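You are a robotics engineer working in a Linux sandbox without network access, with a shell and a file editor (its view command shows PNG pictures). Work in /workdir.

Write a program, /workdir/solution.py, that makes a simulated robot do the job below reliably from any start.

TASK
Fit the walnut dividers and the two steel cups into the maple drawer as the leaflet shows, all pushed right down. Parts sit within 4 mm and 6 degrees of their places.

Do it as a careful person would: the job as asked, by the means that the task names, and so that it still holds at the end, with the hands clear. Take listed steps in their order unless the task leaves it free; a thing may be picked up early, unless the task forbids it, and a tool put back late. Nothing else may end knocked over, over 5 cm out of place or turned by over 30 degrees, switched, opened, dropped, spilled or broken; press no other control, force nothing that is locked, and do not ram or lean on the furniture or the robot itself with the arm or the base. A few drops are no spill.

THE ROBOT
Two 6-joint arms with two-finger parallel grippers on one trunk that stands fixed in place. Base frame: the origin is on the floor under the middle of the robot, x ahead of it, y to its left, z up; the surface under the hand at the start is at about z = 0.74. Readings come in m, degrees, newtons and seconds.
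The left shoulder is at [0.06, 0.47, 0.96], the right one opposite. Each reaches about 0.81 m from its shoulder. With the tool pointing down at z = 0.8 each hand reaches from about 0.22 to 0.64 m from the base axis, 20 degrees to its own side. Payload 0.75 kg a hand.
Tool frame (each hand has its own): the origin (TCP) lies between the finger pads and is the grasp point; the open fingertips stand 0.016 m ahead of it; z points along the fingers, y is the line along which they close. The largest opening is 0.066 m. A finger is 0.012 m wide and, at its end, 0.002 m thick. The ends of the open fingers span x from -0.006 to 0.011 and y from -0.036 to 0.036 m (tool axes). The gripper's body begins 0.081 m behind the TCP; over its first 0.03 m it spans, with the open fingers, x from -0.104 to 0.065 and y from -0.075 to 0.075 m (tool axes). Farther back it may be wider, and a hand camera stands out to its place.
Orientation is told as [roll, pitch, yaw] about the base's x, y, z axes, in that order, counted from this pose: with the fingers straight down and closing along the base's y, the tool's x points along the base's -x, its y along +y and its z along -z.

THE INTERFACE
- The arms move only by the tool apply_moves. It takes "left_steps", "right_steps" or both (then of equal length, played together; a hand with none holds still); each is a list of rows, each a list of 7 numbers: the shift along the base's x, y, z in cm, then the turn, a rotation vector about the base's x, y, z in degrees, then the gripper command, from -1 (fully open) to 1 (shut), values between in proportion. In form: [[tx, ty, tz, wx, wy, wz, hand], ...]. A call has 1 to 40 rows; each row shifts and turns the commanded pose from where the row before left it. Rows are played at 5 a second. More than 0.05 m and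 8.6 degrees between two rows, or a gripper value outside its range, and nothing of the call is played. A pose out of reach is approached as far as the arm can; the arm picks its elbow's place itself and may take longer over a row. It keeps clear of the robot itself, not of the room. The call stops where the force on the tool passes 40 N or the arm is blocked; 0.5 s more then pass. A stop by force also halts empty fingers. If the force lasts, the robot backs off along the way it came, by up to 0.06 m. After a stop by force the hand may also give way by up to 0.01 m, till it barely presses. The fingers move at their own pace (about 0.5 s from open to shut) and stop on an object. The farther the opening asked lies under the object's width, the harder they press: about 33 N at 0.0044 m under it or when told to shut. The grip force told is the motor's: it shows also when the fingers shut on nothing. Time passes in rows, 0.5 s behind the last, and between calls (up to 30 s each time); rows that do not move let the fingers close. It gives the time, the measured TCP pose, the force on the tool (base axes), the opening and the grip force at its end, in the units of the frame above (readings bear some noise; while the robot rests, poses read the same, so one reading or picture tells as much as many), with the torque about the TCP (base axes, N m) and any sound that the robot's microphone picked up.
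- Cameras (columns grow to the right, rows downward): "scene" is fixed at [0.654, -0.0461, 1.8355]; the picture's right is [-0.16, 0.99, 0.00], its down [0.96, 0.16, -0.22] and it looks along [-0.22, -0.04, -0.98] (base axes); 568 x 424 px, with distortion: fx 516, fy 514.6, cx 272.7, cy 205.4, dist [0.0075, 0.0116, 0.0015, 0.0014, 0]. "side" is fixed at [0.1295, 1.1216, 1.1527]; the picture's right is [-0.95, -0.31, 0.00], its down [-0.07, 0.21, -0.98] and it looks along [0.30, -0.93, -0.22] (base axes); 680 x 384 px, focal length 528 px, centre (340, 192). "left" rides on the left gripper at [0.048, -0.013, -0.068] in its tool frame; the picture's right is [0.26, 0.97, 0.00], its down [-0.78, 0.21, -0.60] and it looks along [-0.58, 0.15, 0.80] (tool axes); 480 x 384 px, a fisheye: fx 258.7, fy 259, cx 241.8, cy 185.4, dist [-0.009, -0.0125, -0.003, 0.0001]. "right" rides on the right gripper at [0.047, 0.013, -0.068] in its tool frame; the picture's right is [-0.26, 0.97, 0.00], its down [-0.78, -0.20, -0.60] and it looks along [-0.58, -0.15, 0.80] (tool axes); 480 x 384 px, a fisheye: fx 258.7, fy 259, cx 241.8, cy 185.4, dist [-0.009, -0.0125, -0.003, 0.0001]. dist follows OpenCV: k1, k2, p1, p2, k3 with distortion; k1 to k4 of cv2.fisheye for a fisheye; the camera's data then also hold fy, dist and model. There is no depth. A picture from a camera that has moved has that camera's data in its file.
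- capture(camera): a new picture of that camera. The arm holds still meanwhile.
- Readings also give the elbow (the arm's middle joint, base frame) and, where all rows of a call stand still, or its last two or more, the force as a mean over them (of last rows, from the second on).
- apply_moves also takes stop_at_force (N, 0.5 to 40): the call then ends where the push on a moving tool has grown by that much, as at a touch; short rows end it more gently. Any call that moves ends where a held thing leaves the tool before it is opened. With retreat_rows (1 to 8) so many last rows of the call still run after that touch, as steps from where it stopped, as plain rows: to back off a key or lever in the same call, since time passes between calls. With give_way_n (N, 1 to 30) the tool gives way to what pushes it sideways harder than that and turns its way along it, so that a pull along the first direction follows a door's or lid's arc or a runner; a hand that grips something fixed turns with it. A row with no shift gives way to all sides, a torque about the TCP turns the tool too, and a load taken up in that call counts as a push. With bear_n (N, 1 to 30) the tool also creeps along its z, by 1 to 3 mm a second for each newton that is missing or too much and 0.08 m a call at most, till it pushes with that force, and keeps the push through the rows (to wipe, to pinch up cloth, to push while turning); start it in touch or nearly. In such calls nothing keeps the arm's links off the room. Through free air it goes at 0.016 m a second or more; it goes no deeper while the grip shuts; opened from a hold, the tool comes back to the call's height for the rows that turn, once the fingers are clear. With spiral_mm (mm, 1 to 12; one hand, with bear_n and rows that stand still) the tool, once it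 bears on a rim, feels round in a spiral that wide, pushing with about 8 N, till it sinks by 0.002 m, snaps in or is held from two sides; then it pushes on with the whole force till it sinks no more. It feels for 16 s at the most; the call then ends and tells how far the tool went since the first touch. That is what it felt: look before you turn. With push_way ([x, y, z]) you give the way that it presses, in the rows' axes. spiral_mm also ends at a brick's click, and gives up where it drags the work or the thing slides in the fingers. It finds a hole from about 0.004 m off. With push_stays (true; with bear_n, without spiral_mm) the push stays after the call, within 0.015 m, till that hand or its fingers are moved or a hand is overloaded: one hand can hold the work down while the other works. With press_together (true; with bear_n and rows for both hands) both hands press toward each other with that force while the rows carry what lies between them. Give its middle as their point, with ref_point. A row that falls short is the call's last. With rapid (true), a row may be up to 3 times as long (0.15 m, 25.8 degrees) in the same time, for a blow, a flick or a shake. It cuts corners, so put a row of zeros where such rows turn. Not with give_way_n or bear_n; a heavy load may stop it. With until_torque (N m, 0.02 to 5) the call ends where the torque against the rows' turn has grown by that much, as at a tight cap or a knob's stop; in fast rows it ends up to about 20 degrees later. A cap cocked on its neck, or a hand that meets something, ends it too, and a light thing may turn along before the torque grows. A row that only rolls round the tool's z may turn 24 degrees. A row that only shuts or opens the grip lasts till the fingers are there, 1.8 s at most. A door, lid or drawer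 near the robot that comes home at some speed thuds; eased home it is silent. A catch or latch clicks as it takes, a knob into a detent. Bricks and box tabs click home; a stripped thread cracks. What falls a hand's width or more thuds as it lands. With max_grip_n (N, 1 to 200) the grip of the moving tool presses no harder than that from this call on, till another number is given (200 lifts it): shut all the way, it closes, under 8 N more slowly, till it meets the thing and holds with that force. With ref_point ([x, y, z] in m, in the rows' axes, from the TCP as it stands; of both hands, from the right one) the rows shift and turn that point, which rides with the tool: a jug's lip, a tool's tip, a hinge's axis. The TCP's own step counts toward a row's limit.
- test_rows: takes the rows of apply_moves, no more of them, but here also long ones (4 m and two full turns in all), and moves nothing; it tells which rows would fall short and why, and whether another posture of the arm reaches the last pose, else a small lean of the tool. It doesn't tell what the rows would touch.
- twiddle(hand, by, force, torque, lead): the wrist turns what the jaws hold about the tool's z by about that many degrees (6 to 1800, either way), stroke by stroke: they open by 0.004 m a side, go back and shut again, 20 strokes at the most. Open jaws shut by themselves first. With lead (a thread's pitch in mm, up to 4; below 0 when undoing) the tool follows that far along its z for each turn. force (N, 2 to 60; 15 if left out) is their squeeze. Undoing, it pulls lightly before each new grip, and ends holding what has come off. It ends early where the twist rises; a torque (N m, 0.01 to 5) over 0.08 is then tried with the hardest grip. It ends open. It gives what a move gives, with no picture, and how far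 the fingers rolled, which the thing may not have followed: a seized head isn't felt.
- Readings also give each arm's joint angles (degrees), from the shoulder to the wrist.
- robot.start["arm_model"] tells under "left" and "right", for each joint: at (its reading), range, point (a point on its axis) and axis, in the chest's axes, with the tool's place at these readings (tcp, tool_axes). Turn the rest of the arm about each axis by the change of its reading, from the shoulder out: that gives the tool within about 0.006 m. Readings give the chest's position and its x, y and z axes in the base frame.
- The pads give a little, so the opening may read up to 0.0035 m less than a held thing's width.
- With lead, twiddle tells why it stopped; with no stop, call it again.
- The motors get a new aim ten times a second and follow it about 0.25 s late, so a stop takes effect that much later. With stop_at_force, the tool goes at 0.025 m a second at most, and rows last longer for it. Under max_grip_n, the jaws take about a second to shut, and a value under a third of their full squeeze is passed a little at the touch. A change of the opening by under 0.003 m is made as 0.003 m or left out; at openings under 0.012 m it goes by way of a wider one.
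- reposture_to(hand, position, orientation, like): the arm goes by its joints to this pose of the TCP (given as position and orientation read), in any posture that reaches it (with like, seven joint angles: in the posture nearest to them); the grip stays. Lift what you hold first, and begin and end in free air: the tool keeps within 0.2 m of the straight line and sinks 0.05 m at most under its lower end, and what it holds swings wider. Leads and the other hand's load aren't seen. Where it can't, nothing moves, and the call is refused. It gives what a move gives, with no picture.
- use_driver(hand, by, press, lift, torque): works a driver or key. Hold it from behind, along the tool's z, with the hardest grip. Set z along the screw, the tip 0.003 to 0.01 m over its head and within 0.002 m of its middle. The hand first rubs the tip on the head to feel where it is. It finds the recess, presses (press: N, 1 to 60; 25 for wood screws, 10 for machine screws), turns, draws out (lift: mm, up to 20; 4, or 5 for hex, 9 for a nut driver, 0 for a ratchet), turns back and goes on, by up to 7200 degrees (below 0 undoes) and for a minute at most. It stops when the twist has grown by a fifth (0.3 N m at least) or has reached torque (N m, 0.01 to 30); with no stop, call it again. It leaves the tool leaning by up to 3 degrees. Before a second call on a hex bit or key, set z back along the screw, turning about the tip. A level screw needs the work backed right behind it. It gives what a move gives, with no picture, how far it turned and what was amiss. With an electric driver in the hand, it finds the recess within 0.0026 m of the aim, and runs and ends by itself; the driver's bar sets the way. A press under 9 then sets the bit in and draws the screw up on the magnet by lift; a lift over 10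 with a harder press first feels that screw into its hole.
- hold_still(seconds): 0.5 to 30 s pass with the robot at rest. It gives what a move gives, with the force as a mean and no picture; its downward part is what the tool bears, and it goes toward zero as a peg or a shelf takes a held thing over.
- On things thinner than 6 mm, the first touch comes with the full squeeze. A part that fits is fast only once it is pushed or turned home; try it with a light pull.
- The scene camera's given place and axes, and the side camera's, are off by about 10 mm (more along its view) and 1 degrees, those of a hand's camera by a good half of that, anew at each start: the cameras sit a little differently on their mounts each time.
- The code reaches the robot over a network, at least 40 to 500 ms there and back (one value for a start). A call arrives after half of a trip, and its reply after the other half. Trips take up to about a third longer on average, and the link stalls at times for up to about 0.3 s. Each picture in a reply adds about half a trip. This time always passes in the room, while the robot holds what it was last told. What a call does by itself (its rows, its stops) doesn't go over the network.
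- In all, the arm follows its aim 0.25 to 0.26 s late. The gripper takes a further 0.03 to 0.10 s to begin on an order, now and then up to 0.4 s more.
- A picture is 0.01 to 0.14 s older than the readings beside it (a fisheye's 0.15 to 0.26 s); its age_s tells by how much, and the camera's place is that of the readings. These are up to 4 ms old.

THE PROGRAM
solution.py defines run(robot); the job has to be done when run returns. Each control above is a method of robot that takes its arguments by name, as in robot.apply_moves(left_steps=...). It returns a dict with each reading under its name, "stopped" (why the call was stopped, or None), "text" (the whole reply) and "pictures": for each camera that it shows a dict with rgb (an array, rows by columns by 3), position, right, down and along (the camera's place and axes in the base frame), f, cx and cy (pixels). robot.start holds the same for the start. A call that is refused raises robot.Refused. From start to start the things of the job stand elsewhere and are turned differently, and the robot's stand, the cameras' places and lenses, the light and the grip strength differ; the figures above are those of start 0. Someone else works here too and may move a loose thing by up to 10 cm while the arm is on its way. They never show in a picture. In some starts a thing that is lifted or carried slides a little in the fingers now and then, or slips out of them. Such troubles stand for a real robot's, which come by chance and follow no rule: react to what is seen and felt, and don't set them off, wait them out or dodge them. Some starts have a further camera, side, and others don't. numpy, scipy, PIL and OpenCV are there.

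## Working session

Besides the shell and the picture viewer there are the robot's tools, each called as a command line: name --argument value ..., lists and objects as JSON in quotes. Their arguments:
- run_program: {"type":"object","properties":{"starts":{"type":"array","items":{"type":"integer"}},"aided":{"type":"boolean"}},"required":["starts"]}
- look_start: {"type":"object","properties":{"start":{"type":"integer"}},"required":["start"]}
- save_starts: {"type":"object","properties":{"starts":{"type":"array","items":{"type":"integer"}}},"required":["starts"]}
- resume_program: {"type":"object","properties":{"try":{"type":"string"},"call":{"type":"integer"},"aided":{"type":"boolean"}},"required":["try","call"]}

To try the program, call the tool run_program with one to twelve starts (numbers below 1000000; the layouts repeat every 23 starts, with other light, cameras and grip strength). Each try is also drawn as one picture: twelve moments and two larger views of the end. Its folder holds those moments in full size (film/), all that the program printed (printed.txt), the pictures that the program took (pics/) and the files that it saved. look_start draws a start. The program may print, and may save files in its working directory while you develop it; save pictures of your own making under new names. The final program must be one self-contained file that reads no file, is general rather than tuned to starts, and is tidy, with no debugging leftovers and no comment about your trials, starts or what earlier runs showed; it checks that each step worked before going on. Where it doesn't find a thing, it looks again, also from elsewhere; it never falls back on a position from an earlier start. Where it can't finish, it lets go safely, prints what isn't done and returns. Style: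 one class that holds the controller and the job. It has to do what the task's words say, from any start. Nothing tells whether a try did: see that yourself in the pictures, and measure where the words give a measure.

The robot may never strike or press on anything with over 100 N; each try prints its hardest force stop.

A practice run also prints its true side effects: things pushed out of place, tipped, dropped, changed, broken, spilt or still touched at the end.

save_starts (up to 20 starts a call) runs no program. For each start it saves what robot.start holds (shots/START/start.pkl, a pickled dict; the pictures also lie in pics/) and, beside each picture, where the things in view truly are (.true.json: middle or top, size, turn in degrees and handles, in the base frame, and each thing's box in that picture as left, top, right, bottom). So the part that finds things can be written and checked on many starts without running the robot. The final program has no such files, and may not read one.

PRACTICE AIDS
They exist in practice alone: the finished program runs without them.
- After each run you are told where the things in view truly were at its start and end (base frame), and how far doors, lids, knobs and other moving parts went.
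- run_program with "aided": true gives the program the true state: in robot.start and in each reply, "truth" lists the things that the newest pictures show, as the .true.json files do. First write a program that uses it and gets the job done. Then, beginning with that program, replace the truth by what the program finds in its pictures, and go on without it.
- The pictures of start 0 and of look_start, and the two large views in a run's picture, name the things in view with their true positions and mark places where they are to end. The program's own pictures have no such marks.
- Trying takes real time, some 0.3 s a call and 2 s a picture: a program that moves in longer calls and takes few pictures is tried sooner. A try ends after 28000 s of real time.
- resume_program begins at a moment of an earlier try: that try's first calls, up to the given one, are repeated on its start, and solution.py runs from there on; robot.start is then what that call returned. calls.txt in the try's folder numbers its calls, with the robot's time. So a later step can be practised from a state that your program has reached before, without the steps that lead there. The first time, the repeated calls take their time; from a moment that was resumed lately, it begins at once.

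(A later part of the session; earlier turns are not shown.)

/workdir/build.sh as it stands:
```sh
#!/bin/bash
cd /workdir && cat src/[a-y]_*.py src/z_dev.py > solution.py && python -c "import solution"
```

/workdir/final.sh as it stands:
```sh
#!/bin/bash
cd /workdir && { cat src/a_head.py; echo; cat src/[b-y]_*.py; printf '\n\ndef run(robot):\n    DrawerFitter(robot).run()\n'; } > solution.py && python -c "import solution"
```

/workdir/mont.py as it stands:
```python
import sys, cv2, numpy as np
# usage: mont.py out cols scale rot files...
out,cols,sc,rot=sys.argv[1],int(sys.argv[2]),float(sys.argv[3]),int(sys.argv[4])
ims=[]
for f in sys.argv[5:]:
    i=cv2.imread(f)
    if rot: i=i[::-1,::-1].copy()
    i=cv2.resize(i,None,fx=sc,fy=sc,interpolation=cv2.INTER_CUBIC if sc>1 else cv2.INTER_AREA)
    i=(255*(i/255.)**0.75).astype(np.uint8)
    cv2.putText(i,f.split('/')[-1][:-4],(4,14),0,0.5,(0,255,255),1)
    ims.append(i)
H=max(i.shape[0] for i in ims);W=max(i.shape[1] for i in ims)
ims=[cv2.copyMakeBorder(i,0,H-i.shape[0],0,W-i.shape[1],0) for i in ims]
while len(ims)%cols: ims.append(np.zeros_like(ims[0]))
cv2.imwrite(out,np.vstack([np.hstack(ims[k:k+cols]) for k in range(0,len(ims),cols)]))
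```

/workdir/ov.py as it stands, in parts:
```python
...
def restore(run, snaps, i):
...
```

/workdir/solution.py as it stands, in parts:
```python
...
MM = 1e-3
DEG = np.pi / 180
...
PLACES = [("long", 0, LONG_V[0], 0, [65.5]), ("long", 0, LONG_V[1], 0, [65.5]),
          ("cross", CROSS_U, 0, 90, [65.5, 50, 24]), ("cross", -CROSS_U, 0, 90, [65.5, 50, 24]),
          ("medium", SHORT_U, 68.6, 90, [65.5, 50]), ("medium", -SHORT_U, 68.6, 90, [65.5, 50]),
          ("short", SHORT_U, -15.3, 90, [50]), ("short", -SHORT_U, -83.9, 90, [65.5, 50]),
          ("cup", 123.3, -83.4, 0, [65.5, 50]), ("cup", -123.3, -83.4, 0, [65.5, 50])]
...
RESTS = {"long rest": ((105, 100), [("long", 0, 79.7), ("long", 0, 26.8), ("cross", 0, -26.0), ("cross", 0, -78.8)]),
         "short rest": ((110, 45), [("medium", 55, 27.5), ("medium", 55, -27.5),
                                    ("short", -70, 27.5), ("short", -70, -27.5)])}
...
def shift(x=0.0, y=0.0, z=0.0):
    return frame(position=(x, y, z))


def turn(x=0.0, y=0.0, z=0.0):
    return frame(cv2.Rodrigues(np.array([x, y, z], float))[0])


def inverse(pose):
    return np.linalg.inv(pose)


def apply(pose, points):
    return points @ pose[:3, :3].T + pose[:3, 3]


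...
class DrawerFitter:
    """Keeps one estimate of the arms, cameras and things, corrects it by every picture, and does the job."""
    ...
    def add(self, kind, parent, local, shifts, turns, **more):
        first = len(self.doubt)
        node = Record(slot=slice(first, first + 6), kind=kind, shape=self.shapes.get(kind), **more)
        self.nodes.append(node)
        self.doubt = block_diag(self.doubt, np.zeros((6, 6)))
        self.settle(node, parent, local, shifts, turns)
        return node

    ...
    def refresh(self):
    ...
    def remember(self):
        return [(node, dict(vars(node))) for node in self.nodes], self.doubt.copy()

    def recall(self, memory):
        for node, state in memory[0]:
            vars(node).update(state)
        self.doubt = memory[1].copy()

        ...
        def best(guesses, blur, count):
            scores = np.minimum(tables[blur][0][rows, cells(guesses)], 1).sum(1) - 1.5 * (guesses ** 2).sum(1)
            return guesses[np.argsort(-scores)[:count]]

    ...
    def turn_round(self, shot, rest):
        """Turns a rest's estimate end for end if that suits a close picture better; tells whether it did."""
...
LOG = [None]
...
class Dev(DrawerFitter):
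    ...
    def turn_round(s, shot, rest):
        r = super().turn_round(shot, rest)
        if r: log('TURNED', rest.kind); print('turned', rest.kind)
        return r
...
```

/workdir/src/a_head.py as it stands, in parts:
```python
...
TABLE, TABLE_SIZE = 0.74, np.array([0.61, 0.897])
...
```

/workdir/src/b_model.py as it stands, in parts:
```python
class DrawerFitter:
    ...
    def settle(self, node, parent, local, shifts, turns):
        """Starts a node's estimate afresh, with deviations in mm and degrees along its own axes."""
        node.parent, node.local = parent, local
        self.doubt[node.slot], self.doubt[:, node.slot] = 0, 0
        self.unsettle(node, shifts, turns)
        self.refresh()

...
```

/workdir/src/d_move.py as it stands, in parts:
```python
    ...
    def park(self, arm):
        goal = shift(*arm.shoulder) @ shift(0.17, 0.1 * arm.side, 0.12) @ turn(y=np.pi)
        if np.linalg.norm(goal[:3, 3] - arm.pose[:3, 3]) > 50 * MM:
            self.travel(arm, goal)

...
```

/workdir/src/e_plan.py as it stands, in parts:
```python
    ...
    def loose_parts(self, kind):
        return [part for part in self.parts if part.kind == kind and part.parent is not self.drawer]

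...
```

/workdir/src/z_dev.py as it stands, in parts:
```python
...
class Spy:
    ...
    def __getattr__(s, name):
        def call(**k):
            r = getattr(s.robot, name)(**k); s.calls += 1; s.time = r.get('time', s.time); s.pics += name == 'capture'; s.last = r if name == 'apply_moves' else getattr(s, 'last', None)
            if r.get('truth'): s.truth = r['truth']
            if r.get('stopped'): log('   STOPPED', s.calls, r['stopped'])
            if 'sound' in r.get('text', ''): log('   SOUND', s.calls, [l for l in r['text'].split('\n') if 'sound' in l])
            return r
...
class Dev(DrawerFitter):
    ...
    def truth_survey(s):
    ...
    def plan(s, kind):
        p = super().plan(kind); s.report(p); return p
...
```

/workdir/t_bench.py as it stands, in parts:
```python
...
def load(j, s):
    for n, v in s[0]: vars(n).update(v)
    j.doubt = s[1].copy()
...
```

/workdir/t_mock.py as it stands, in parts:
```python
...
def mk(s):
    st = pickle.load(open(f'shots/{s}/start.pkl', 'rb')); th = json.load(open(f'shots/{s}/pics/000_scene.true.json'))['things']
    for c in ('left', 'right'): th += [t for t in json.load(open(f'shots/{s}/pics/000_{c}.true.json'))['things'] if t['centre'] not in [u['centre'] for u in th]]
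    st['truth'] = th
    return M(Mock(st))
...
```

```bash
cd /workdir && export OMP_NUM_THREADS=1 OPENBLAS_NUM_THREADS=1; cat > t_flip2.py <<'E'
"""turn_round from the true and from the reversed estimate"""
from ov import *
import solution, re; solution.VERBOSE = False; solution.LOG[0] = open('/dev/null', 'w')
out = {}
for run in sorted(glob.glob('runs/02[34]_*'))[int(sys.argv[1])::2]:
    snaps = pickle.load(open(run + '/snaps.pkl', 'rb'))[0]; done = set()
    for i, b in enumerate(snaps):
        sn = pickle.loads(b); n = sn['nodes']; p = n[sn['bodies'][0]]['parent']
        if len(sn['bodies']) < 2 or p is None or n[p]['kind'] not in RESTS or n[sn['cam']]['name'] == 'scene' or (p, len(sn['bodies'])) in done: continue
        done.add((p, len(sn['bodies']))); j, shot, bodies, f = restore(run, snaps, i); rest = bodies[0].parent; before = j.remember()
        a = DrawerFitter.turn_round(j, shot, rest); j.recall(before)
        rest.local = rest.local @ turn(z=np.pi); j.refresh(); b = DrawerFitter.turn_round(j, shot, rest)
        out.setdefault((rest.kind, len(bodies)), []).append((a, b))
for k, v in sorted(out.items()): print(k, len(v), 'wrongly turned, rightly turned', np.sum(v, 0))
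E
(python t_flip2.py 0 & python t_flip2.py 1; wait); python t_mock.py 10 | cut -c1-300; ./final.sh; awk 'length>120' solution.py
```

```text
('long rest', 2) 12 wrongly turned, rightly turned [ 0 12]
('long rest', 3) 12 wrongly turned, rightly turned [ 0 12]
('long rest', 4) 12 wrongly turned, rightly turned [ 0 12]
('short rest', 2) 11 wrongly turned, rightly turned [ 0 11]
('short rest', 3) 12 wrongly turned, rightly turned [ 0 11]
('short rest', 4) 12 wrongly turned, rightly turned [ 0 11]
('long rest', 2) 12 wrongly turned, rightly turned [ 0 12]
('long rest', 3) 12 wrongly turned, rightly turned [ 0 12]
('long rest', 4) 12 wrongly turned, rightly turned [ 0 12]
('short rest', 2) 12 wrongly turned, rightly turned [ 0 12]
('short rest', 3) 12 wrongly turned, rightly turned [ 0 12]
('short rest', 4) 12 wrongly turned, rightly turned [ 0 12]
10 sim 855 pics 218 cpu 66 |lo:r r0.0/0(25,26)|lo:r r0.0/0(31,21)|cr:r r0.0/0(25,26)|cr:r r2.1/5(25,26)|me:l >r2.9/None r0.0/0(25,26)|me:l >r4.3/None r1.1/0(25,26)|sh:l l1.2/0(25,26)|sh:l >r6.1/None r2.1/10(25,26)|cuw:l l0.9/5(20,26)|cu:l >r4.0/None r0.8/5(31,45)
```

run_program --starts '[309,311,312,313,314,315,316,317,318,319,320,321]'

```text
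start 309: the program ran to its end; ended at 1065 s after 486 calls; force stops 0; side effects: none; picture: runs/026_start309/film.png
truly, at the start (base frame, m): maple drawer middle [0.443, -0.062, 0.79], turned -96.0 degrees; long divider middle [0.512, -0.322, 0.771], turned 5.0 degrees; notched cross divider middle [0.521, -0.428, 0.771], turned 5.0 degrees; medium divider middle [0.51, 0.186, 0.771], turned 0.0 degrees; short divider middle [0.385, 0.185, 0.771], turned 0.0 degrees; square steel cup middle [0.616, 0.192, 0.776], turned -93.0 degrees; long divider middle [0.517, -0.375, 0.771], turned 5.0 degrees; notched cross divider middle [0.526, -0.481, 0.771], turned 5.0 degrees; medium divider middle [0.509, 0.241, 0.771], turned 0.0 degrees; short divider middle [0.384, 0.24, 0.771], turned 0.0 degrees; square steel cup middle [0.678, 0.301, 0.776], turned 94.0 degrees; long divider rest middle [0.519, -0.402, 0.749], turned -85.0 degrees
truly, at the end (base frame, m): maple drawer middle [0.443, -0.062, 0.79], turned -96.0 degrees; long divider middle [0.393, -0.073, 0.774], turned -96.0 degrees; notched cross divider middle [0.432, -0.169, 0.774], turned -6.0 degrees; medium divider middle [0.512, -0.056, 0.774], turned 173.0 degrees; short divider middle [0.362, -0.04, 0.774], turned -6.0 degrees; square steel cup middle [0.344, -0.191, 0.785], turned 84.0 degrees; long divider middle [0.46, -0.08, 0.774], turned -96.0 degrees; notched cross divider middle [0.452, 0.012, 0.774], turned -6.0 degrees; medium divider middle [0.507, -0.116, 0.774], turned 174.0 degrees; short divider middle [0.423, -0.107, 0.774], turned 174.0 degrees; square steel cup middle [0.373, 0.053, 0.785], turned -7.0 degrees

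start 311: the program ran to its end; ended at 1306 s after 511 calls; force stops 0; side effects: none; picture: runs/026_start311/film.png
truly, at the start (base frame, m): maple drawer middle [0.485, 0.102, 0.79], turned -82.0 degrees; long divider middle [0.494, -0.169, 0.771], turned -2.0 degrees; notched cross divider middle [0.49, -0.275, 0.771], turned -2.0 degrees; medium divider middle [0.455, 0.351, 0.771], turned -14.0 degrees; short divider middle [0.334, 0.382, 0.771], turned -14.0 degrees; square steel cup middle [0.605, 0.428, 0.776], turned -27.0 degrees; long divider middle [0.492, -0.222, 0.771], turned -2.0 degrees; notched cross divider middle [0.488, -0.328, 0.771], turned -2.0 degrees; medium divider middle [0.469, 0.404, 0.771], turned -14.0 degrees; short divider middle [0.348, 0.436, 0.771], turned -14.0 degrees; square steel cup middle [0.738, 0.39, 0.776], turned 70.0 degrees; long divider rest middle [0.491, -0.249, 0.749], turned -92.0 degrees; short divider rest middle [0.408, 0.391, 0.749], turned -104.0 degrees
truly, at the end (base frame, m): maple drawer middle [0.485, 0.102, 0.79], turned -82.0 degrees; long divider middle [0.439, 0.078, 0.774], turned 98.0 degrees; notched cross divider middle [0.5, -0.006, 0.774], turned 8.0 degrees; medium divider middle [0.551, 0.124, 0.774], turned -172.0 degrees; short divider middle [0.478, 0.052, 0.774], turned -173.0 degrees; square steel cup middle [0.389, 0.195, 0.785], turned -172.0 degrees; long divider middle [0.507, 0.087, 0.774], turned 98.0 degrees; notched cross divider middle [0.475, 0.175, 0.774], turned 8.0 degrees; medium divider middle [0.56, 0.064, 0.774], turned -172.0 degrees; short divider middle [0.401, 0.103, 0.774], turned 8.0 degrees; square steel cup middle [0.808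, 0.47, 0.767], turned -179.0 degrees; short divider rest middle [0.408, 0.391, 0.749], turned -104.0 degrees
the left arm was stopped: stopped in row 7 (left hand): the held thing left the tool; the commanded pose is now the measured one; looking again
the steel cup has left the left hand
no hand can bring the steel cup to its place; looking again
no hand can bring the steel cup to its place; looking again
no hand can bring the steel cup to its place; looking again
no hand can bring the steel cup to its place; looking again
no hand can bring the steel cup to its place; looking again
no hand can bring the steel cup to its place; looking again
no hand can bring the steel cup to its place; looking again
Stopped because a steel cup could not be fitted. Not fitted: steel cup.

start 312: the program ran to its end; ended at 1106 s after 487 calls; force stops 0; side effects: none; picture: runs/026_start312/film.png
truly, at the start (base frame, m): maple drawer middle [0.537, 0.034, 0.79], turned -86.0 degrees; long divider middle [0.531, -0.213, 0.771], turned 11.0 degrees; notched cross divider middle [0.552, -0.317, 0.771], turned 11.0 degrees; medium divider middle [0.54, 0.333, 0.771], turned 6.0 degrees; short divider middle [0.415, 0.32, 0.771], turned 6.0 degrees; square steel cup middle [0.651, 0.297, 0.776], turned 59.0 degrees; long divider middle [0.541, -0.265, 0.771], turned 11.0 degrees; notched cross divider middle [0.562, -0.369, 0.771], turned 11.0 degrees; medium divider middle [0.534, 0.387, 0.771], turned 6.0 degrees; short divider middle [0.41, 0.375, 0.771], turned 6.0 degrees; square steel cup middle [0.663, 0.396, 0.776], turned 71.0 degrees; short divider rest middle [0.482, 0.354, 0.749], turned -84.0 degrees; long divider rest middle [0.547,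 -0.292, 0.749], turned -79.0 degrees
truly, at the end (base frame, m): maple drawer middle [0.537, 0.034, 0.79], turned -86.0 degrees; long divider middle [0.489, 0.014, 0.774], turned 94.0 degrees; notched cross divider middle [0.544, -0.074, 0.774], turned 4.0 degrees; medium divider middle [0.605, 0.051, 0.774], turned 4.0 degrees; short divider middle [0.452, 0.042, 0.774], turned 4.0 degrees; square steel cup middle [0.448, 0.135, 0.785], turned 93.0 degrees; long divider middle [0.558, 0.019, 0.774], turned 94.0 degrees; notched cross divider middle [0.533, 0.108, 0.774], turned 4.0 degrees; medium divider middle [0.609, -0.009, 0.774], turned 3.0 degrees; short divider middle [0.526, -0.013, 0.774], turned -176.0 degrees; square steel cup middle [0.464, -0.112, 0.785], turned -87.0 degrees

start 313: the program ran to its end; ended at 972 s after 447 calls; force stops 0; side effects: none; picture: runs/026_start313/film.png
truly, at the start (base frame, m): maple drawer middle [0.422, 0.0, 0.79], turned -86.0 degrees; long divider middle [0.43, -0.239, 0.771], turned 1.0 degrees; notched cross divider middle [0.432, -0.345, 0.771], turned 1.0 degrees; medium divider middle [0.458, 0.291, 0.771], turned 13.0 degrees; short divider middle [0.336, 0.263, 0.771], turned 13.0 degrees; square steel cup middle [0.657, 0.244, 0.776], turned -179.0 degrees; long divider middle [0.431, -0.292, 0.771], turned 1.0 degrees; notched cross divider middle [0.433, -0.398, 0.771], turned 1.0 degrees; medium divider middle [0.445, 0.344, 0.771], turned 13.0 degrees; short divider middle [0.324, 0.317, 0.771], turned 13.0 degrees; square steel cup middle [0.646, 0.358, 0.776], turned 37.0 degrees; short divider rest middle [0.398, 0.306, 0.749], turned -77.0 degrees; long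 divider rest middle [0.432, -0.319, 0.749], turned -89.0 degrees
truly, at the end (base frame, m): maple drawer middle [0.422, 0.0, 0.79], turned -86.0 degrees; long divider middle [0.374, -0.02, 0.774], turned 94.0 degrees; notched cross divider middle [0.429, -0.108, 0.774], turned 4.0 degrees; medium divider middle [0.494, -0.042, 0.774], turned -176.0 degrees; short divider middle [0.41, -0.048, 0.774], turned -176.0 degrees; square steel cup middle [0.349, -0.146, 0.785], turned 94.0 degrees; long divider middle [0.442, -0.016, 0.774], turned -86.0 degrees; notched cross divider middle [0.416, 0.074, 0.774], turned 4.0 degrees; medium divider middle [0.489, 0.017, 0.774], turned -176.0 degrees; short divider middle [0.338, 0.007, 0.774], turned 5.0 degrees; square steel cup middle [0.331, 0.099, 0.785], turned -176.0 degrees

start 314: the program ran to its end; ended at 1081 s after 453 calls; force stops 0; side effects: none; picture: runs/026_start314/film.png
truly, at the start (base frame, m): maple drawer middle [0.476, 0.033, 0.79], turned -93.0 degrees; long divider middle [0.5, -0.208, 0.771], turned -1.0 degrees; notched cross divider middle [0.498, -0.314, 0.771], turned -1.0 degrees; medium divider middle [0.47, 0.31, 0.771], turned -21.0 degrees; short divider middle [0.353, 0.355, 0.771], turned -21.0 degrees; square steel cup middle [0.605, 0.279, 0.776], turned -18.0 degrees; long divider middle [0.499, -0.261, 0.771], turned -1.0 degrees; notched cross divider middle [0.496, -0.367, 0.771], turned -1.0 degrees; medium divider middle [0.49, 0.362, 0.771], turned -21.0 degrees; short divider middle [0.373, 0.407, 0.771], turned -21.0 degrees; square steel cup middle [0.637, 0.393, 0.776], turned -138.0 degrees; short divider rest middle [0.429,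 0.356, 0.749], turned -111.0 degrees
truly, at the end (base frame, m): maple drawer middle [0.476, 0.033, 0.79], turned -93.0 degrees; long divider middle [0.495, 0.015, 0.774], turned 87.0 degrees; notched cross divider middle [0.471, -0.075, 0.774], turned -3.0 degrees; medium divider middle [0.542, -0.017, 0.774], turned -2.0 degrees; short divider middle [0.46, -0.014, 0.774], turned 177.0 degrees; square steel cup middle [0.397, 0.142, 0.785], turned -93.0 degrees; long divider middle [0.427, 0.018, 0.774], turned 88.0 degrees; notched cross divider middle [0.48, 0.107, 0.774], turned -3.0 degrees; medium divider middle [0.546, 0.043, 0.774], turned 177.0 degrees; short divider middle [0.394, 0.05, 0.774], turned -4.0 degrees; square steel cup middle [0.387, -0.102, 0.785], turned 88.0 degrees; short divider rest middle [0.429, 0.356, 0.749], turned -111.0 degrees
the steel cup is not where it should be; looking again

start 315: the program ran to its end; ended at 963 s after 463 calls; force stops 0; side effects: none; picture: runs/026_start315/film.png
truly, at the start (base frame, m): maple drawer middle [0.444, 0.035, 0.79], turned -88.0 degrees; long divider middle [0.51, -0.214, 0.771], turned -4.0 degrees; notched cross divider middle [0.503, -0.319, 0.771], turned -4.0 degrees; medium divider middle [0.461, 0.303, 0.771], turned -28.0 degrees; short divider middle [0.351, 0.362, 0.771], turned -28.0 degrees; square steel cup middle [0.625, 0.308, 0.776], turned -99.0 degrees; long divider middle [0.506, -0.267, 0.771], turned -4.0 degrees; notched cross divider middle [0.5, -0.372, 0.771], turned -4.0 degrees; medium divider middle [0.487, 0.352, 0.771], turned -28.0 degrees; short divider middle [0.377, 0.41, 0.771], turned -28.0 degrees; square steel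 cup middle [0.711, 0.351, 0.776], turned 46.0 degrees; short divider rest middle [0.426, 0.353, 0.749], turned -118.0 degrees; long divider rest middle [0.505, -0.294, 0.749], turned -94.0 degrees
truly, at the end (base frame, m): maple drawer middle [0.444, 0.035, 0.79], turned -88.0 degrees; long divider middle [0.464, 0.019, 0.774], turned 92.0 degrees; notched cross divider middle [0.442, 0.109, 0.774], turned 2.0 degrees; medium divider middle [0.514, -0.01, 0.774], turned -179.0 degrees; short divider middle [0.361, 0.045, 0.774], turned -178.0 degrees; square steel cup middle [0.358, 0.137, 0.785], turned 92.0 degrees; long divider middle [0.396, 0.016, 0.774], turned 92.0 degrees; notched cross divider middle [0.448, -0.073, 0.774], turned 2.0 degrees; medium divider middle [0.513, 0.05, 0.774], turned -179.0 degrees; short divider middle [0.432, -0.013, 0.774], turned -178.0 degrees; square steel cup middle [0.366, -0.107, 0.785], turned -89.0 degrees; short divider rest middle [0.426, 0.353, 0.749], turned -118.0 degrees

start 316: the program ran to its end; ended at 1035 s after 488 calls; force stops 0; side effects: none; picture: runs/026_start316/film.png
truly, at the start (base frame, m): maple drawer middle [0.442, -0.094, 0.79], turned -85.0 degrees; long divider middle [0.458, -0.368, 0.771], turned 1.0 degrees; notched cross divider middle [0.461, -0.474, 0.771], turned 1.0 degrees; medium divider middle [0.421, 0.184, 0.771], turned -6.0 degrees; short divider middle [0.296, 0.196, 0.771], turned -6.0 degrees; square steel cup middle [0.565, 0.172, 0.776], turned -152.0 degrees; long divider middle [0.459, -0.421, 0.771], turned 1.0 degrees; notched cross divider middle [0.462, -0.527, 0.771], turned 1.0 degrees; medium divider middle [0.426, 0.238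, 0.771], turned -6.0 degrees; short divider middle [0.302, 0.25, 0.771], turned -6.0 degrees; square steel cup middle [0.648, 0.19, 0.776], turned -176.0 degrees; short divider rest middle [0.369, 0.216, 0.749], turned -96.0 degrees; long divider rest middle [0.46, -0.448, 0.749], turned -89.0 degrees; drawer leaflet middle [0.713, -0.103, 0.873], turned -91.0 degrees
truly, at the end (base frame, m): maple drawer middle [0.442, -0.094, 0.79], turned -85.0 degrees; long divider middle [0.395, -0.115, 0.774], turned -85.0 degrees; notched cross divider middle [0.451, -0.202, 0.774], turned 4.0 degrees; medium divider middle [0.515, -0.135, 0.774], turned -175.0 degrees; short divider middle [0.359, -0.087, 0.774], turned -176.0 degrees; square steel cup middle [0.37, -0.241, 0.785], turned -175.0 degrees; long divider middle [0.463, -0.109, 0.774], turned -85.0 degrees; notched cross divider middle [0.436, -0.02, 0.774], turned 5.0 degrees; medium divider middle [0.51, -0.076, 0.774], turned -175.0 degrees; short divider middle [0.432, -0.142, 0.774], turned 4.0 degrees; square steel cup middle [0.352, 0.004, 0.785], turned 96.0 degrees; long divider rest middle [0.46, -0.447, 0.749], turned -89.0 degrees

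start 317: the program ran to its end; ended at 1398 s after 524 calls; force stops 0; side effects: none; picture: runs/026_start317/film.png
truly, at the start (base frame, m): maple drawer middle [0.387, -0.042, 0.79], turned -92.0 degrees; long divider middle [0.429, -0.282, 0.771], turned -5.0 degrees; notched cross divider middle [0.42, -0.387, 0.771], turned -5.0 degrees; medium divider middle [0.425, 0.185, 0.771], turned 2.0 degrees; short divider middle [0.3, 0.18, 0.771], turned 2.0 degrees; square steel cup middle [0.591, 0.264, 0.776], turned -76.0 degrees; long divider middle [0.425, -0.335, 0.771], turned -5.0 degrees; notched cross divider middle [0.416, -0.44, 0.771], turned -5.0 degrees; medium divider middle [0.423, 0.24, 0.771], turned 2.0 degrees; short divider middle [0.298, 0.235, 0.771], turned 2.0 degrees; square steel cup middle [0.474, 0.319, 0.776], turned 102.0 degrees; short divider rest middle [0.369, 0.211, 0.749], turned -88.0 degrees; long divider rest middle [0.422, -0.362, 0.749], turned -95.0 degrees
truly, at the end (base frame, m): maple drawer middle [0.387, -0.042, 0.79], turned -92.0 degrees; long divider middle [0.406, -0.058, 0.774], turned -92.0 degrees; notched cross divider middle [0.389, 0.033, 0.774], turned -2.0 degrees; medium divider middle [0.456, -0.031, 0.774], turned -2.0 degrees; short divider middle [0.371, -0.087, 0.774], turned 178.0 degrees; square steel cup middle [0.308, 0.067, 0.785], turned 178.0 degrees; long divider middle [0.338, -0.056, 0.774], turned -92.0 degrees; notched cross divider middle [0.384, -0.15, 0.774], turned -2.0 degrees; medium divider middle [0.455, -0.09, 0.774], turned 178.0 degrees; short divider middle [0.305, -0.026, 0.774], turned 179.0 degrees; square steel cup middle [0.301,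 -0.18, 0.785], turned 178.0 degrees; long divider rest middle [0.422, -0.363, 0.749], turned -95.0 degrees
the steel cup is not where it should be; looking again

start 318: the program ran to its end; ended at 1182 s after 480 calls; force stops 0; side effects: none; picture: runs/026_start318/film.png
truly, at the start (base frame, m): maple drawer middle [0.448, -0.059, 0.79], turned -85.0 degrees; long divider middle [0.528, -0.314, 0.771], turned -2.0 degrees; notched cross divider middle [0.524, -0.42, 0.771], turned -2.0 degrees; medium divider middle [0.482, 0.18, 0.771], turned -3.0 degrees; short divider middle [0.358, 0.187, 0.771], turned -3.0 degrees; square steel cup middle [0.74, 0.214, 0.776], turned 91.0 degrees; long divider middle [0.526, -0.367, 0.771], turned -2.0 degrees; notched cross divider middle [0.522, -0.473, 0.771], turned -2.0 degrees; medium divider middle [0.485, 0.235, 0.771], turned -3.0 degrees; short divider middle [0.36, 0.242, 0.771], turned -3.0 degrees; square steel cup middle [0.629, 0.22, 0.776], turned -17.0 degrees; short divider rest middle [0.429, 0.211, 0.749], turned -93.0 degrees; long divider rest middle [0.525, -0.394, 0.749], turned -92.0 degrees
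truly, at the end (base frame, m): maple drawer middle [0.448, -0.059, 0.79], turned -85.0 degrees; long divider middle [0.469, -0.073, 0.774], turned 95.0 degrees; notched cross divider middle [0.441, 0.015, 0.774], turned 5.0 degrees; medium divider middle [0.521, -0.099, 0.774], turned -175.0 degrees; short divider middle [0.364, -0.054, 0.774], turned -175.0 degrees; square steel cup middle [0.379, -0.205, 0.785], turned -175.0 degrees; long divider middle [0.401, -0.08, 0.774], turned -85.0 degrees; notched cross divider middle [0.458, -0.167, 0.774], turned 5.0 degrees; medium divider middle [0.515, -0.039, 0.774], turned -174.0 degrees; short divider middle [0.438, -0.107, 0.774], turned 5.0 degrees; square steel cup middle [0.357, 0.04, 0.785], turned -85.0 degrees

start 319: the program ran to its end; ended at 1034 s after 469 calls; force stops 0; side effects: none; picture: runs/026_start319/film.png
truly, at the start (base frame, m): maple drawer middle [0.413, 0.0, 0.79], turned -87.0 degrees; long divider middle [0.444, -0.261, 0.771], turned 2.0 degrees; notched cross divider middle [0.448, -0.367, 0.771], turned 2.0 degrees; medium divider middle [0.45, 0.238, 0.771], turned 4.0 degrees; short divider middle [0.325, 0.228, 0.771], turned 4.0 degrees; square steel cup middle [0.563, 0.283, 0.776], turned 165.0 degrees; long divider middle [0.446, -0.314, 0.771], turned 2.0 degrees; notched cross divider middle [0.451, -0.42, 0.771], turned 2.0 degrees; medium divider middle [0.445, 0.293, 0.771], turned 4.0 degrees; short divider middle [0.321, 0.283, 0.771], turned 4.0 degrees; square steel cup middle [0.472, 0.366, 0.776], turned 81.0 degrees; short divider rest middle [0.393, 0.261, 0.749], turned -86.0 degrees; long divider rest middle [0.447, -0.341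, 0.749], turned -88.0 degrees; drawer leaflet middle [0.706, -0.013, 0.873], turned -89.0 degrees
truly, at the end (base frame, m): maple drawer middle [0.413, 0.0, 0.79], turned -87.0 degrees; long divider middle [0.434, -0.016, 0.774], turned -87.0 degrees; notched cross divider middle [0.419, -0.108, 0.774], turned 3.0 degrees; medium divider middle [0.482, 0.016, 0.774], turned -177.0 degrees; short divider middle [0.401, -0.048, 0.774], turned -177.0 degrees; square steel cup middle [0.325, 0.102, 0.785], turned -177.0 degrees; long divider middle [0.366, -0.019, 0.774], turned 93.0 degrees; notched cross divider middle [0.41, 0.074, 0.774], turned 3.0 degrees; medium divider middle [0.485, -0.043, 0.774], turned -177.0 degrees; short divider middle [0.33, 0.009, 0.774], turned -177.0 degrees; square steel cup middle [0.338, -0.142, 0.785], turned -87.0 degrees
the right arm was stopped: stopped in row 5 (right hand): the held thing left the tool; the commanded pose is now the measured one; looking again
the long divider has left the right hand
the steel cup is not where it should be; looking again

start 320: the program ran to its end; ended at 925 s after 446 calls; force stops 0; side effects: none; picture: runs/026_start320/film.png
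truly, at the start (base frame, m): maple drawer middle [0.413, -0.061, 0.79], turned 86.0 degrees; long divider middle [0.443, -0.323, 0.771], turned 3.0 degrees; notched cross divider middle [0.449, -0.429, 0.771], turned 3.0 degrees; medium divider middle [0.436, 0.173, 0.771], turned 1.0 degrees; short divider middle [0.311, 0.17, 0.771], turned 1.0 degrees; square steel cup middle [0.618, 0.19, 0.776], turned -113.0 degrees; long divider middle [0.446, -0.376, 0.771], turned 3.0 degrees; notched cross divider middle [0.452, -0.482, 0.771], turned 3.0 degrees; medium divider middle [0.435, 0.228, 0.771], turned 1.0 degrees; short divider middle [0.31, 0.225, 0.771], turned 1.0 degrees; square steel cup middle [0.604, 0.281, 0.776], turned -5.0 degrees; short divider rest middle [0.38, 0.199, 0.749], turned -89.0 degrees; long divider rest middle [0.448, -0.403, 0.749], turned -87.0 degrees
truly, at the end (base frame, m): maple drawer middle [0.413, -0.061, 0.79], turned 86.0 degrees; long divider middle [0.463, -0.047, 0.774], turned -94.0 degrees; notched cross divider middle [0.42, 0.047, 0.774], turned 176.0 degrees; medium divider middle [0.348, -0.009, 0.774], turned 176.0 degrees; short divider middle [0.495, -0.079, 0.774], turned 177.0 degrees; square steel cup middle [0.505, 0.073, 0.785], turned 178.0 degrees; long divider middle [0.395, -0.042, 0.774], turned -94.0 degrees; notched cross divider middle [0.408, -0.135, 0.774], turned 176.0 degrees; medium divider middle [0.344, -0.07, 0.774], turned 177.0 degrees; short divider middle [0.431, -0.014, 0.774], turned 176.0 degrees; square steel cup middle [0.489, -0.172, 0.785], turned -93.0 degrees; long divider rest middle [0.448, -0.403, 0.749], turned -87.0 degrees

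start 321: the program ran to its end; ended at 994 s after 487 calls; force stops 0; side effects: none; picture: runs/026_start321/film.png
truly, at the start (base frame, m): maple drawer middle [0.517, -0.044, 0.79], turned 1.0 degrees; long divider middle [0.552, -0.269, 0.771], turned 4.0 degrees; notched cross divider middle [0.56, -0.375, 0.771], turned 4.0 degrees; medium divider middle [0.5, 0.205, 0.771], turned -27.0 degrees; short divider middle [0.389, 0.262, 0.771], turned -27.0 degrees; square steel cup middle [0.731, 0.278, 0.776], turned -82.0 degrees; long divider middle [0.556, -0.322, 0.771], turned 4.0 degrees; notched cross divider middle [0.564, -0.428, 0.771], turned 4.0 degrees; medium divider middle [0.525, 0.254, 0.771], turned -27.0 degrees; short divider middle [0.414, 0.311, 0.771], turned -27.0 degrees; square steel cup middle [0.644, 0.337, 0.776], turned 125.0 degrees; short divider rest middle [0.464, 0.255, 0.749], turned -117.0 degrees; long divider rest middle [0.558, -0.349, 0.749], turned -86.0 degrees
truly, at the end (base frame, m): maple drawer middle [0.48, -0.048, 0.79], turned 2.0 degrees; long divider middle [0.496, -0.029, 0.774], turned 2.0 degrees; notched cross divider middle [0.588, -0.045, 0.774], turned 91.0 degrees; medium divider middle [0.524, 0.021, 0.774], turned -88.0 degrees; short divider middle [0.469, -0.132, 0.774], turned 92.0 degrees; square steel cup middle [0.376, -0.135, 0.785], turned -178.0 degrees; long divider middle [0.498, -0.096, 0.774], turned 2.0 degrees; notched cross divider middle [0.405, -0.05, 0.774], turned 92.0 degrees; medium divider middle [0.465, 0.02, 0.774], turned -89.0 degrees; short divider middle [0.527, -0.062, 0.774], turned 91.0 degrees; square steel cup middle [0.622, -0.128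, 0.785], turned 2.0 degrees
```

```bash
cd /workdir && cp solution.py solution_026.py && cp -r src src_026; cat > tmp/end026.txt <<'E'
309 .443 -.062 -96 | l .393 -.073 -96; x .432 -.169 -6; m .512 -.056 173; s .362 -.04 -6; c .344 -.191 84; l .46 -.08 -96; x .452 .012 -6; m .507 -.116 174; s .423 -.107 174; c .373 .053 -7
312 .537 .034 -86 | l .489 .014 94; x .544 -.074 4; m .605 .051 4; s .452 .042 4; c .448 .135 93; l .558 .019 94; x .533 .108 4; m .609 -.009 3; s .526 -.013 -176; c .464 -.112 -87
313 .422 0 -86 | l .374 -.02 94; x .429 -.108 4; m .494 -.042 -176; s .41 -.048 -176; c .349 -.146 94; l .442 -.016 -86; x .416 .074 4; m .489 .017 -176; s .338 .007 5; c .331 .099 -176
314 .476 .033 -93 | l .495 .015 87; x .471 -.075 -3; m .542 -.017 -2; s .46 -.014 177; c .397 .142 -93; l .427 .018 88; x .48 .107 -3; m .546 .043 177; s .394 .05 -4; c .387 -.102 88
315 .444 .035 -88 | l .464 .019 92; x .442 .109 2; m .514 -.01 -179; s .361 .045 -178; c .358 .137 92; l .396 .016 92; x .448 -.073 2; m .513 .05 -179; s .432 -.013 -178; c .366 -.107 -89
316 .442 -.094 -85 | l .395 -.115 -85; x .451 -.202 4; m .515 -.135 -175; s .359 -.087 -176; c .37 -.241 -175; l .463 -.109 -85; x .436 -.02 5; m .51 -.076 -175; s .432 -.142 4; c .352 .004 96
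317 .387 -.042 -92 | l .406 -.058 -92; x .389 .033 -2; m .456 -.031 -2; s .371 -.087 178; c .308 .067 178; l .338 -.056 -92; x .384 -.15 -2; m .455 -.09 178; s .305 -.026 179; c .301 -.18 178
318 .448 -.059 -85 | l .469 -.073 95; x .441 .015 5; m .521 -.099 -175; s .364 -.054 -175; c .379 -.205 -175; l .401 -.08 -85; x .458 -.167 5; m .515 -.039 -174; s .438 -.107 5; c .357 .04 -85
319 .413 0 -87 | l .434 -.016 -87; x .419 -.108 3; m .482 .016 -177; s .401 -.048 -177; c .325 .102 -177; l .366 -.019 93; x .41 .074 3; m .485 -.043 -177; s .33 .009 -177; c .338 -.142 -87
320 .413 -.061 86 | l .463 -.047 -94; x .42 .047 176; m .348 -.009 176; s .495 -.079 177; c .505 .073 178; l .395 -.042 -94; x .408 -.135 176; m .344 -.07 177; s .431 -.014 176; c .489 -.172 -93
321 .48 -.048 2 | l .496 -.029 2; x .588 -.045 91; m .524 .021 -88; s .469 -.132 92; c .376 -.135 -178; l .498 -.096 2; x .405 -.05 92; m .465 .02 -89; s .527 -.062 91; c .622 -.128 2
E
cat > t_end.py <<'E'
import sys; from solution import *
K=dict(l='long',x='cross',m='medium',s='short',c='cup')
for line in open(sys.argv[1]):
    h,ps=line.split('|'); n,x,y,a=map(float,h.split()); best=None
    for da in np.arange(-.5,.51,.1):
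        D=shift(x,y)@turn(z=(a+da)*DEG)@shift(.0165); used=set(); worst=[0,0]
        for p in ps.split(';'):
            k,px,py,pa=p.split(); q=apply(inverse(D),np.array([float(px),float(py),0]))[:2]/MM
            e,i=min((np.hypot(*(q-P[1:3])),i) for i,P in enumerate(PLACES) if P[0]==K[k]); used.add(i); m=90 if k=='c' else 180
            worst=np.maximum(worst,[e,abs((float(pa)-a-PLACES[i][3]+m/2)%m-m/2)])
        if best is None or worst[0]<best[0]: best=worst
    print(int(n),'places filled',len(used),'worst mm %.1f deg %.0f'%tuple(best))
E
python t_end.py tmp/end026.txt; P=runs/026_start311/pics; ls $P | grep png | tail -36 | tr '\n' ' '
```

```text
309 places filled 10 worst mm 1.2 deg 1
312 places filled 10 worst mm 1.4 deg 1
313 places filled 10 worst mm 1.5 deg 1
314 places filled 10 worst mm 1.8 deg 1
315 places filled 10 worst mm 2.1 deg 1
316 places filled 10 worst mm 2.4 deg 1
317 places filled 10 worst mm 1.5 deg 1
318 places filled 10 worst mm 1.7 deg 1
319 places filled 10 worst mm 2.2 deg 0
320 places filled 10 worst mm 1.5 deg 2
321 places filled 10 worst mm 1.0 deg 1
473_right.png 474_left.png 476_right.png 477_left.png 479_right.png 480_left.png 484_right.png 485_left.png 488_left.png 490_left.png 492_left.png 496_left.png 501_left.png 504_scene.png 509_left.png 510_right.png 515_scene.png 517_left.png 518_right.png 520_scene.png 522_left.png 523_right.png 524_left.png 525_right.png 527_scene.png 531_left.png 532_right.png 537_scene.png 541_left.png 542_right.png 547_scene.png 549_left.png 550_right.png 552_scene.png 556_left.png 557_right.png 
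```

View /workdir/runs/026_start311/film.png

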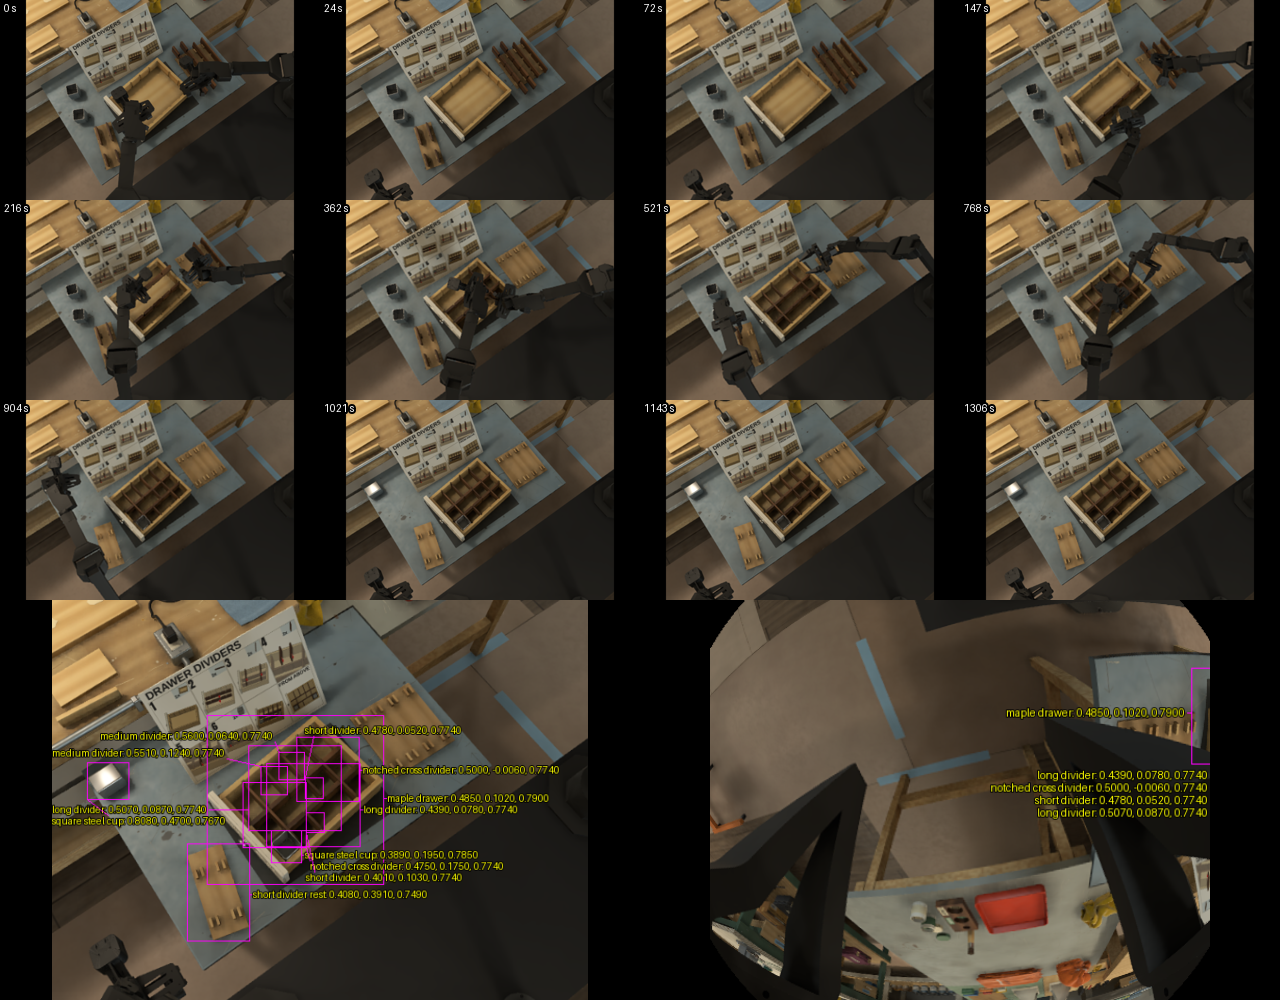

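```bash
cd /workdir && P=runs/026_start311/pics; python mont.py tmp/m.png 4 0.95 1 $P/492_left.png $P/496_left.png $P/501_left.png $P/509_left.png $P/517_left.png $P/524_left.png $P/531_left.png $P/556_left.png; grep -n "" runs/026_start311/calls.txt | sed -n 440,475p | cut -d: -f2 | tr '\n' ';' | sed 's/apply_moves/m/g; s/capture/c/g'; ls runs/021_*/ runs/020_*/ -d
```

```text
440 866.8 s c;441 873.5 s m;442 879.3 s m;443 879.3 s c;444 880.9 s m;445 880.9 s c;446 882.2 s m;447 882.3 s c;448 883.5 s m;449 884.6 s m;450 886.2 s m;451 886.2 s c;452 898.6 s m;453 901.6 s m;454 904.3 s m;455 904.4 s c;456 905.8 s m;457 913.4 s m;458 913.4 s c;459 926.8 s m;460 931.1 s m;461 932.3 s m;462 939.9 s m;463 940.0 s c;464 940.0 s c;465 963.2 s m;466 971.8 s m;467 976.2 s m;468 980.5 s c;469 993.5 s m;470 993.6 s c;471 993.6 s c;472 1016.7 s m;473 1020.5 s c;474 1033.6 s m;475 1033.6 s c;runs/020_start140/
runs/020_start148/
runs/021_start141/
runs/021_start143/
runs/021_start145/
runs/021_start151/
```

View /workdir/tmp/m.png

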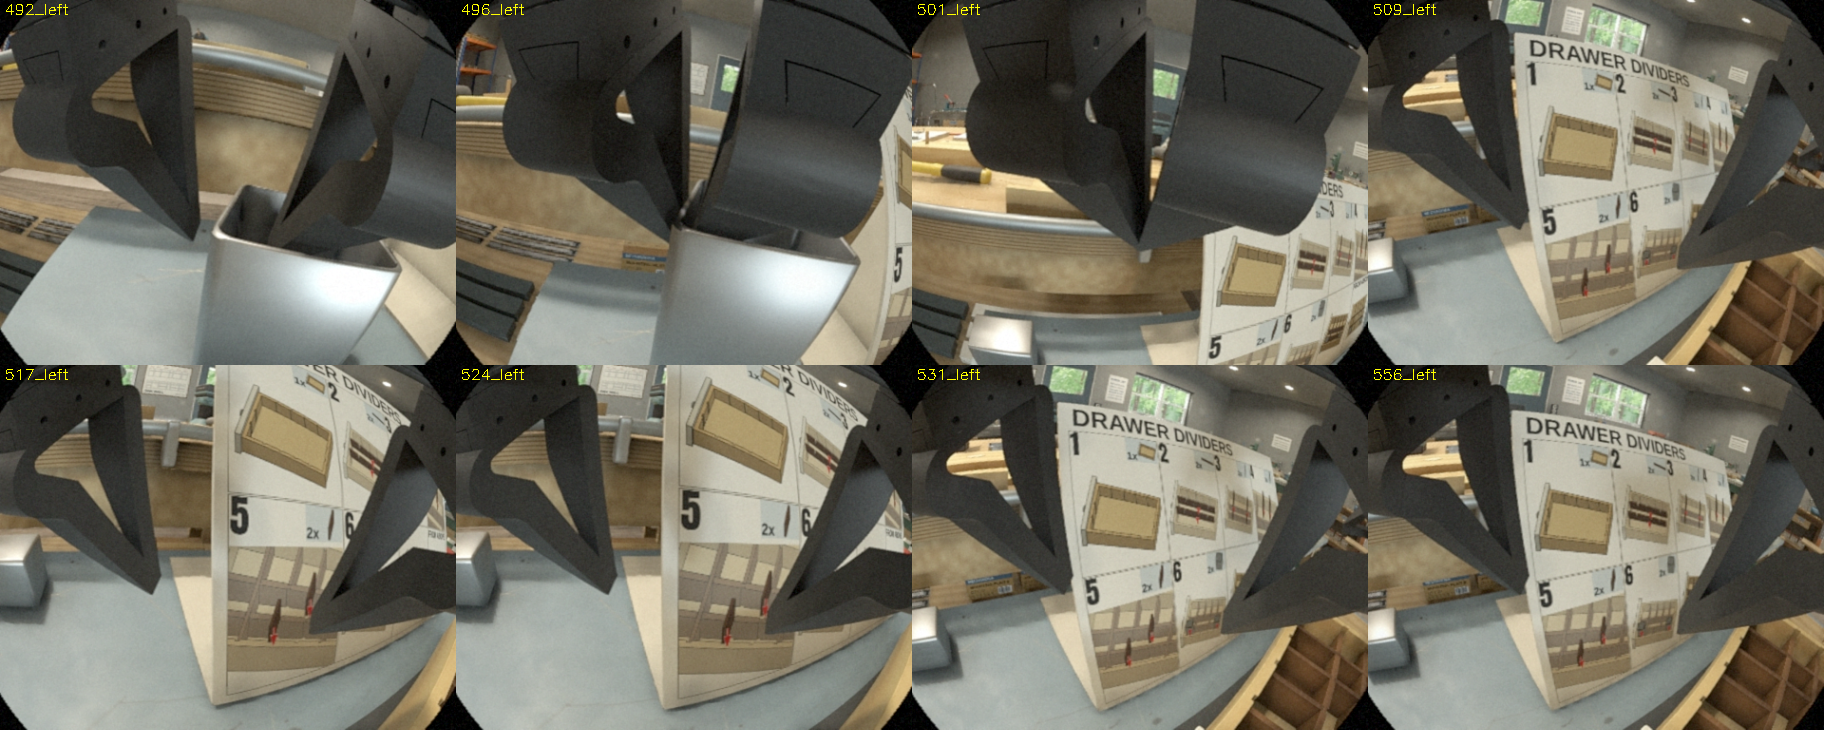

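```bash
cd /workdir && ./build.sh && sed -n 40,60p t_mock.py && cat > t_lie.py <<'E'
"""can a lying cup be planned?"""
from t_hunt import *
import t_mock, solution
def state(s):
    j = t_mock.mk(s); j.log = []; j.truth_survey(); j.blind = True
    for a in j.arms: j.park(a)
    for place in j.places[:9]:
        part = j.loose_parts(place.kind)[0]; j.settle(part, j.drawer, place.local, 0, 0); place.part = part; j.things = [t for t in j.things if t is not part]
    return j, j.loose_parts('cup')[0]
if __name__ == '__main__':
    t_mock.V = False
    for s, spots in eval(sys.argv[1]):
        j, cup = state(s); print('layout', s, 'table', np.round(j.table_top, 3).tolist())
        for x, y in spots:
            row = []
            for yaw in range(0, 360, 45):
                j.strays = [cup]; j.settle(cup, None, shift(x, y, TABLE + .027) @ turn(z=yaw * DEG) @ turn(y=np.pi / 2), 0, 0); t = time.time()
                try: p = DrawerFitter.plan(j, 'cup'); row.append('%d:%s%.0f%s' % (yaw, 'w' if p.first.width < .01 else 'B', p.cost, '>' * (p.taker is not p.giver)))
                except Setback: row.append('%d:--' % yaw)
            print(x, y, *row, '%.0fs' % (time.time() - t), flush=True)
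E
export OMP_NUM_THREADS=1 OPENBLAS_NUM_THREADS=1; (python t_lie.py "[(12,[(.808,.47),(.72,.42),(.62,.42)])]" & python t_lie.py "[(6,[(.802,.335),(.7,.38),(.6,.38)])]"; wait)
```

```text
    return M(Mock(st))
V = '-v' in sys.argv
if __name__ == '__main__':
    solution.FRICTION[:] = 1e-6; solution.SAG[:] = 0; solution.DRAG[:] = 0
    for s in [int(a) for a in sys.argv[1:] if a != '-v'] or range(23):
        j = mk(s); j.log = []; t0 = time.time()
        import io, contextlib
        with contextlib.redirect_stdout(io.StringIO()): j.truth_survey()
        j.blind = True; j.survey = lambda: [j.park(a) for a in j.arms]
        try: j.run()
        except Exception as e: j.log.append('FAIL ' + repr(e) + ' ' + '>'.join(f.name for f in traceback.extract_tb(e.__traceback__)[2:]))
        print(s, 'sim %.0f pics %d cpu %.0f' % (j.robot.time, j.robot.pics, time.time() - t0), ' '.join(j.log).replace(' |', '|'), flush=True)
layout 6 table [[0.208, -0.427], [0.818, 0.47]]
0.802 0.335 0:-- 45:-- 90:-- 135:-- 180:-- 225:-- 270:-- 315:-- 2s
layout 12 table [[0.268, -0.385], [0.878, 0.512]]
0.808 0.47 0:-- 45:-- 90:-- 135:-- 180:B8 225:-- 270:-- 315:-- 3s
0.7 0.38 0:B9> 45:-- 90:-- 135:w5 180:B6> 225:-- 270:-- 315:B10> 2s
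0.72 0.42 0:B16> 45:B17> 90:-- 135:w3 180:w8 225:B8 270:-- 315:B17> 4s
0.6 0.38 0:B8> 45:B7> 90:B6> 135:w4 180:B6> 225:w4 270:B7> 315:B7> 2s
0.62 0.42 0:B14> 45:B14> 90:w4 135:w3 180:B12> 225:B11> 270:B12> 315:B14> 4s
```

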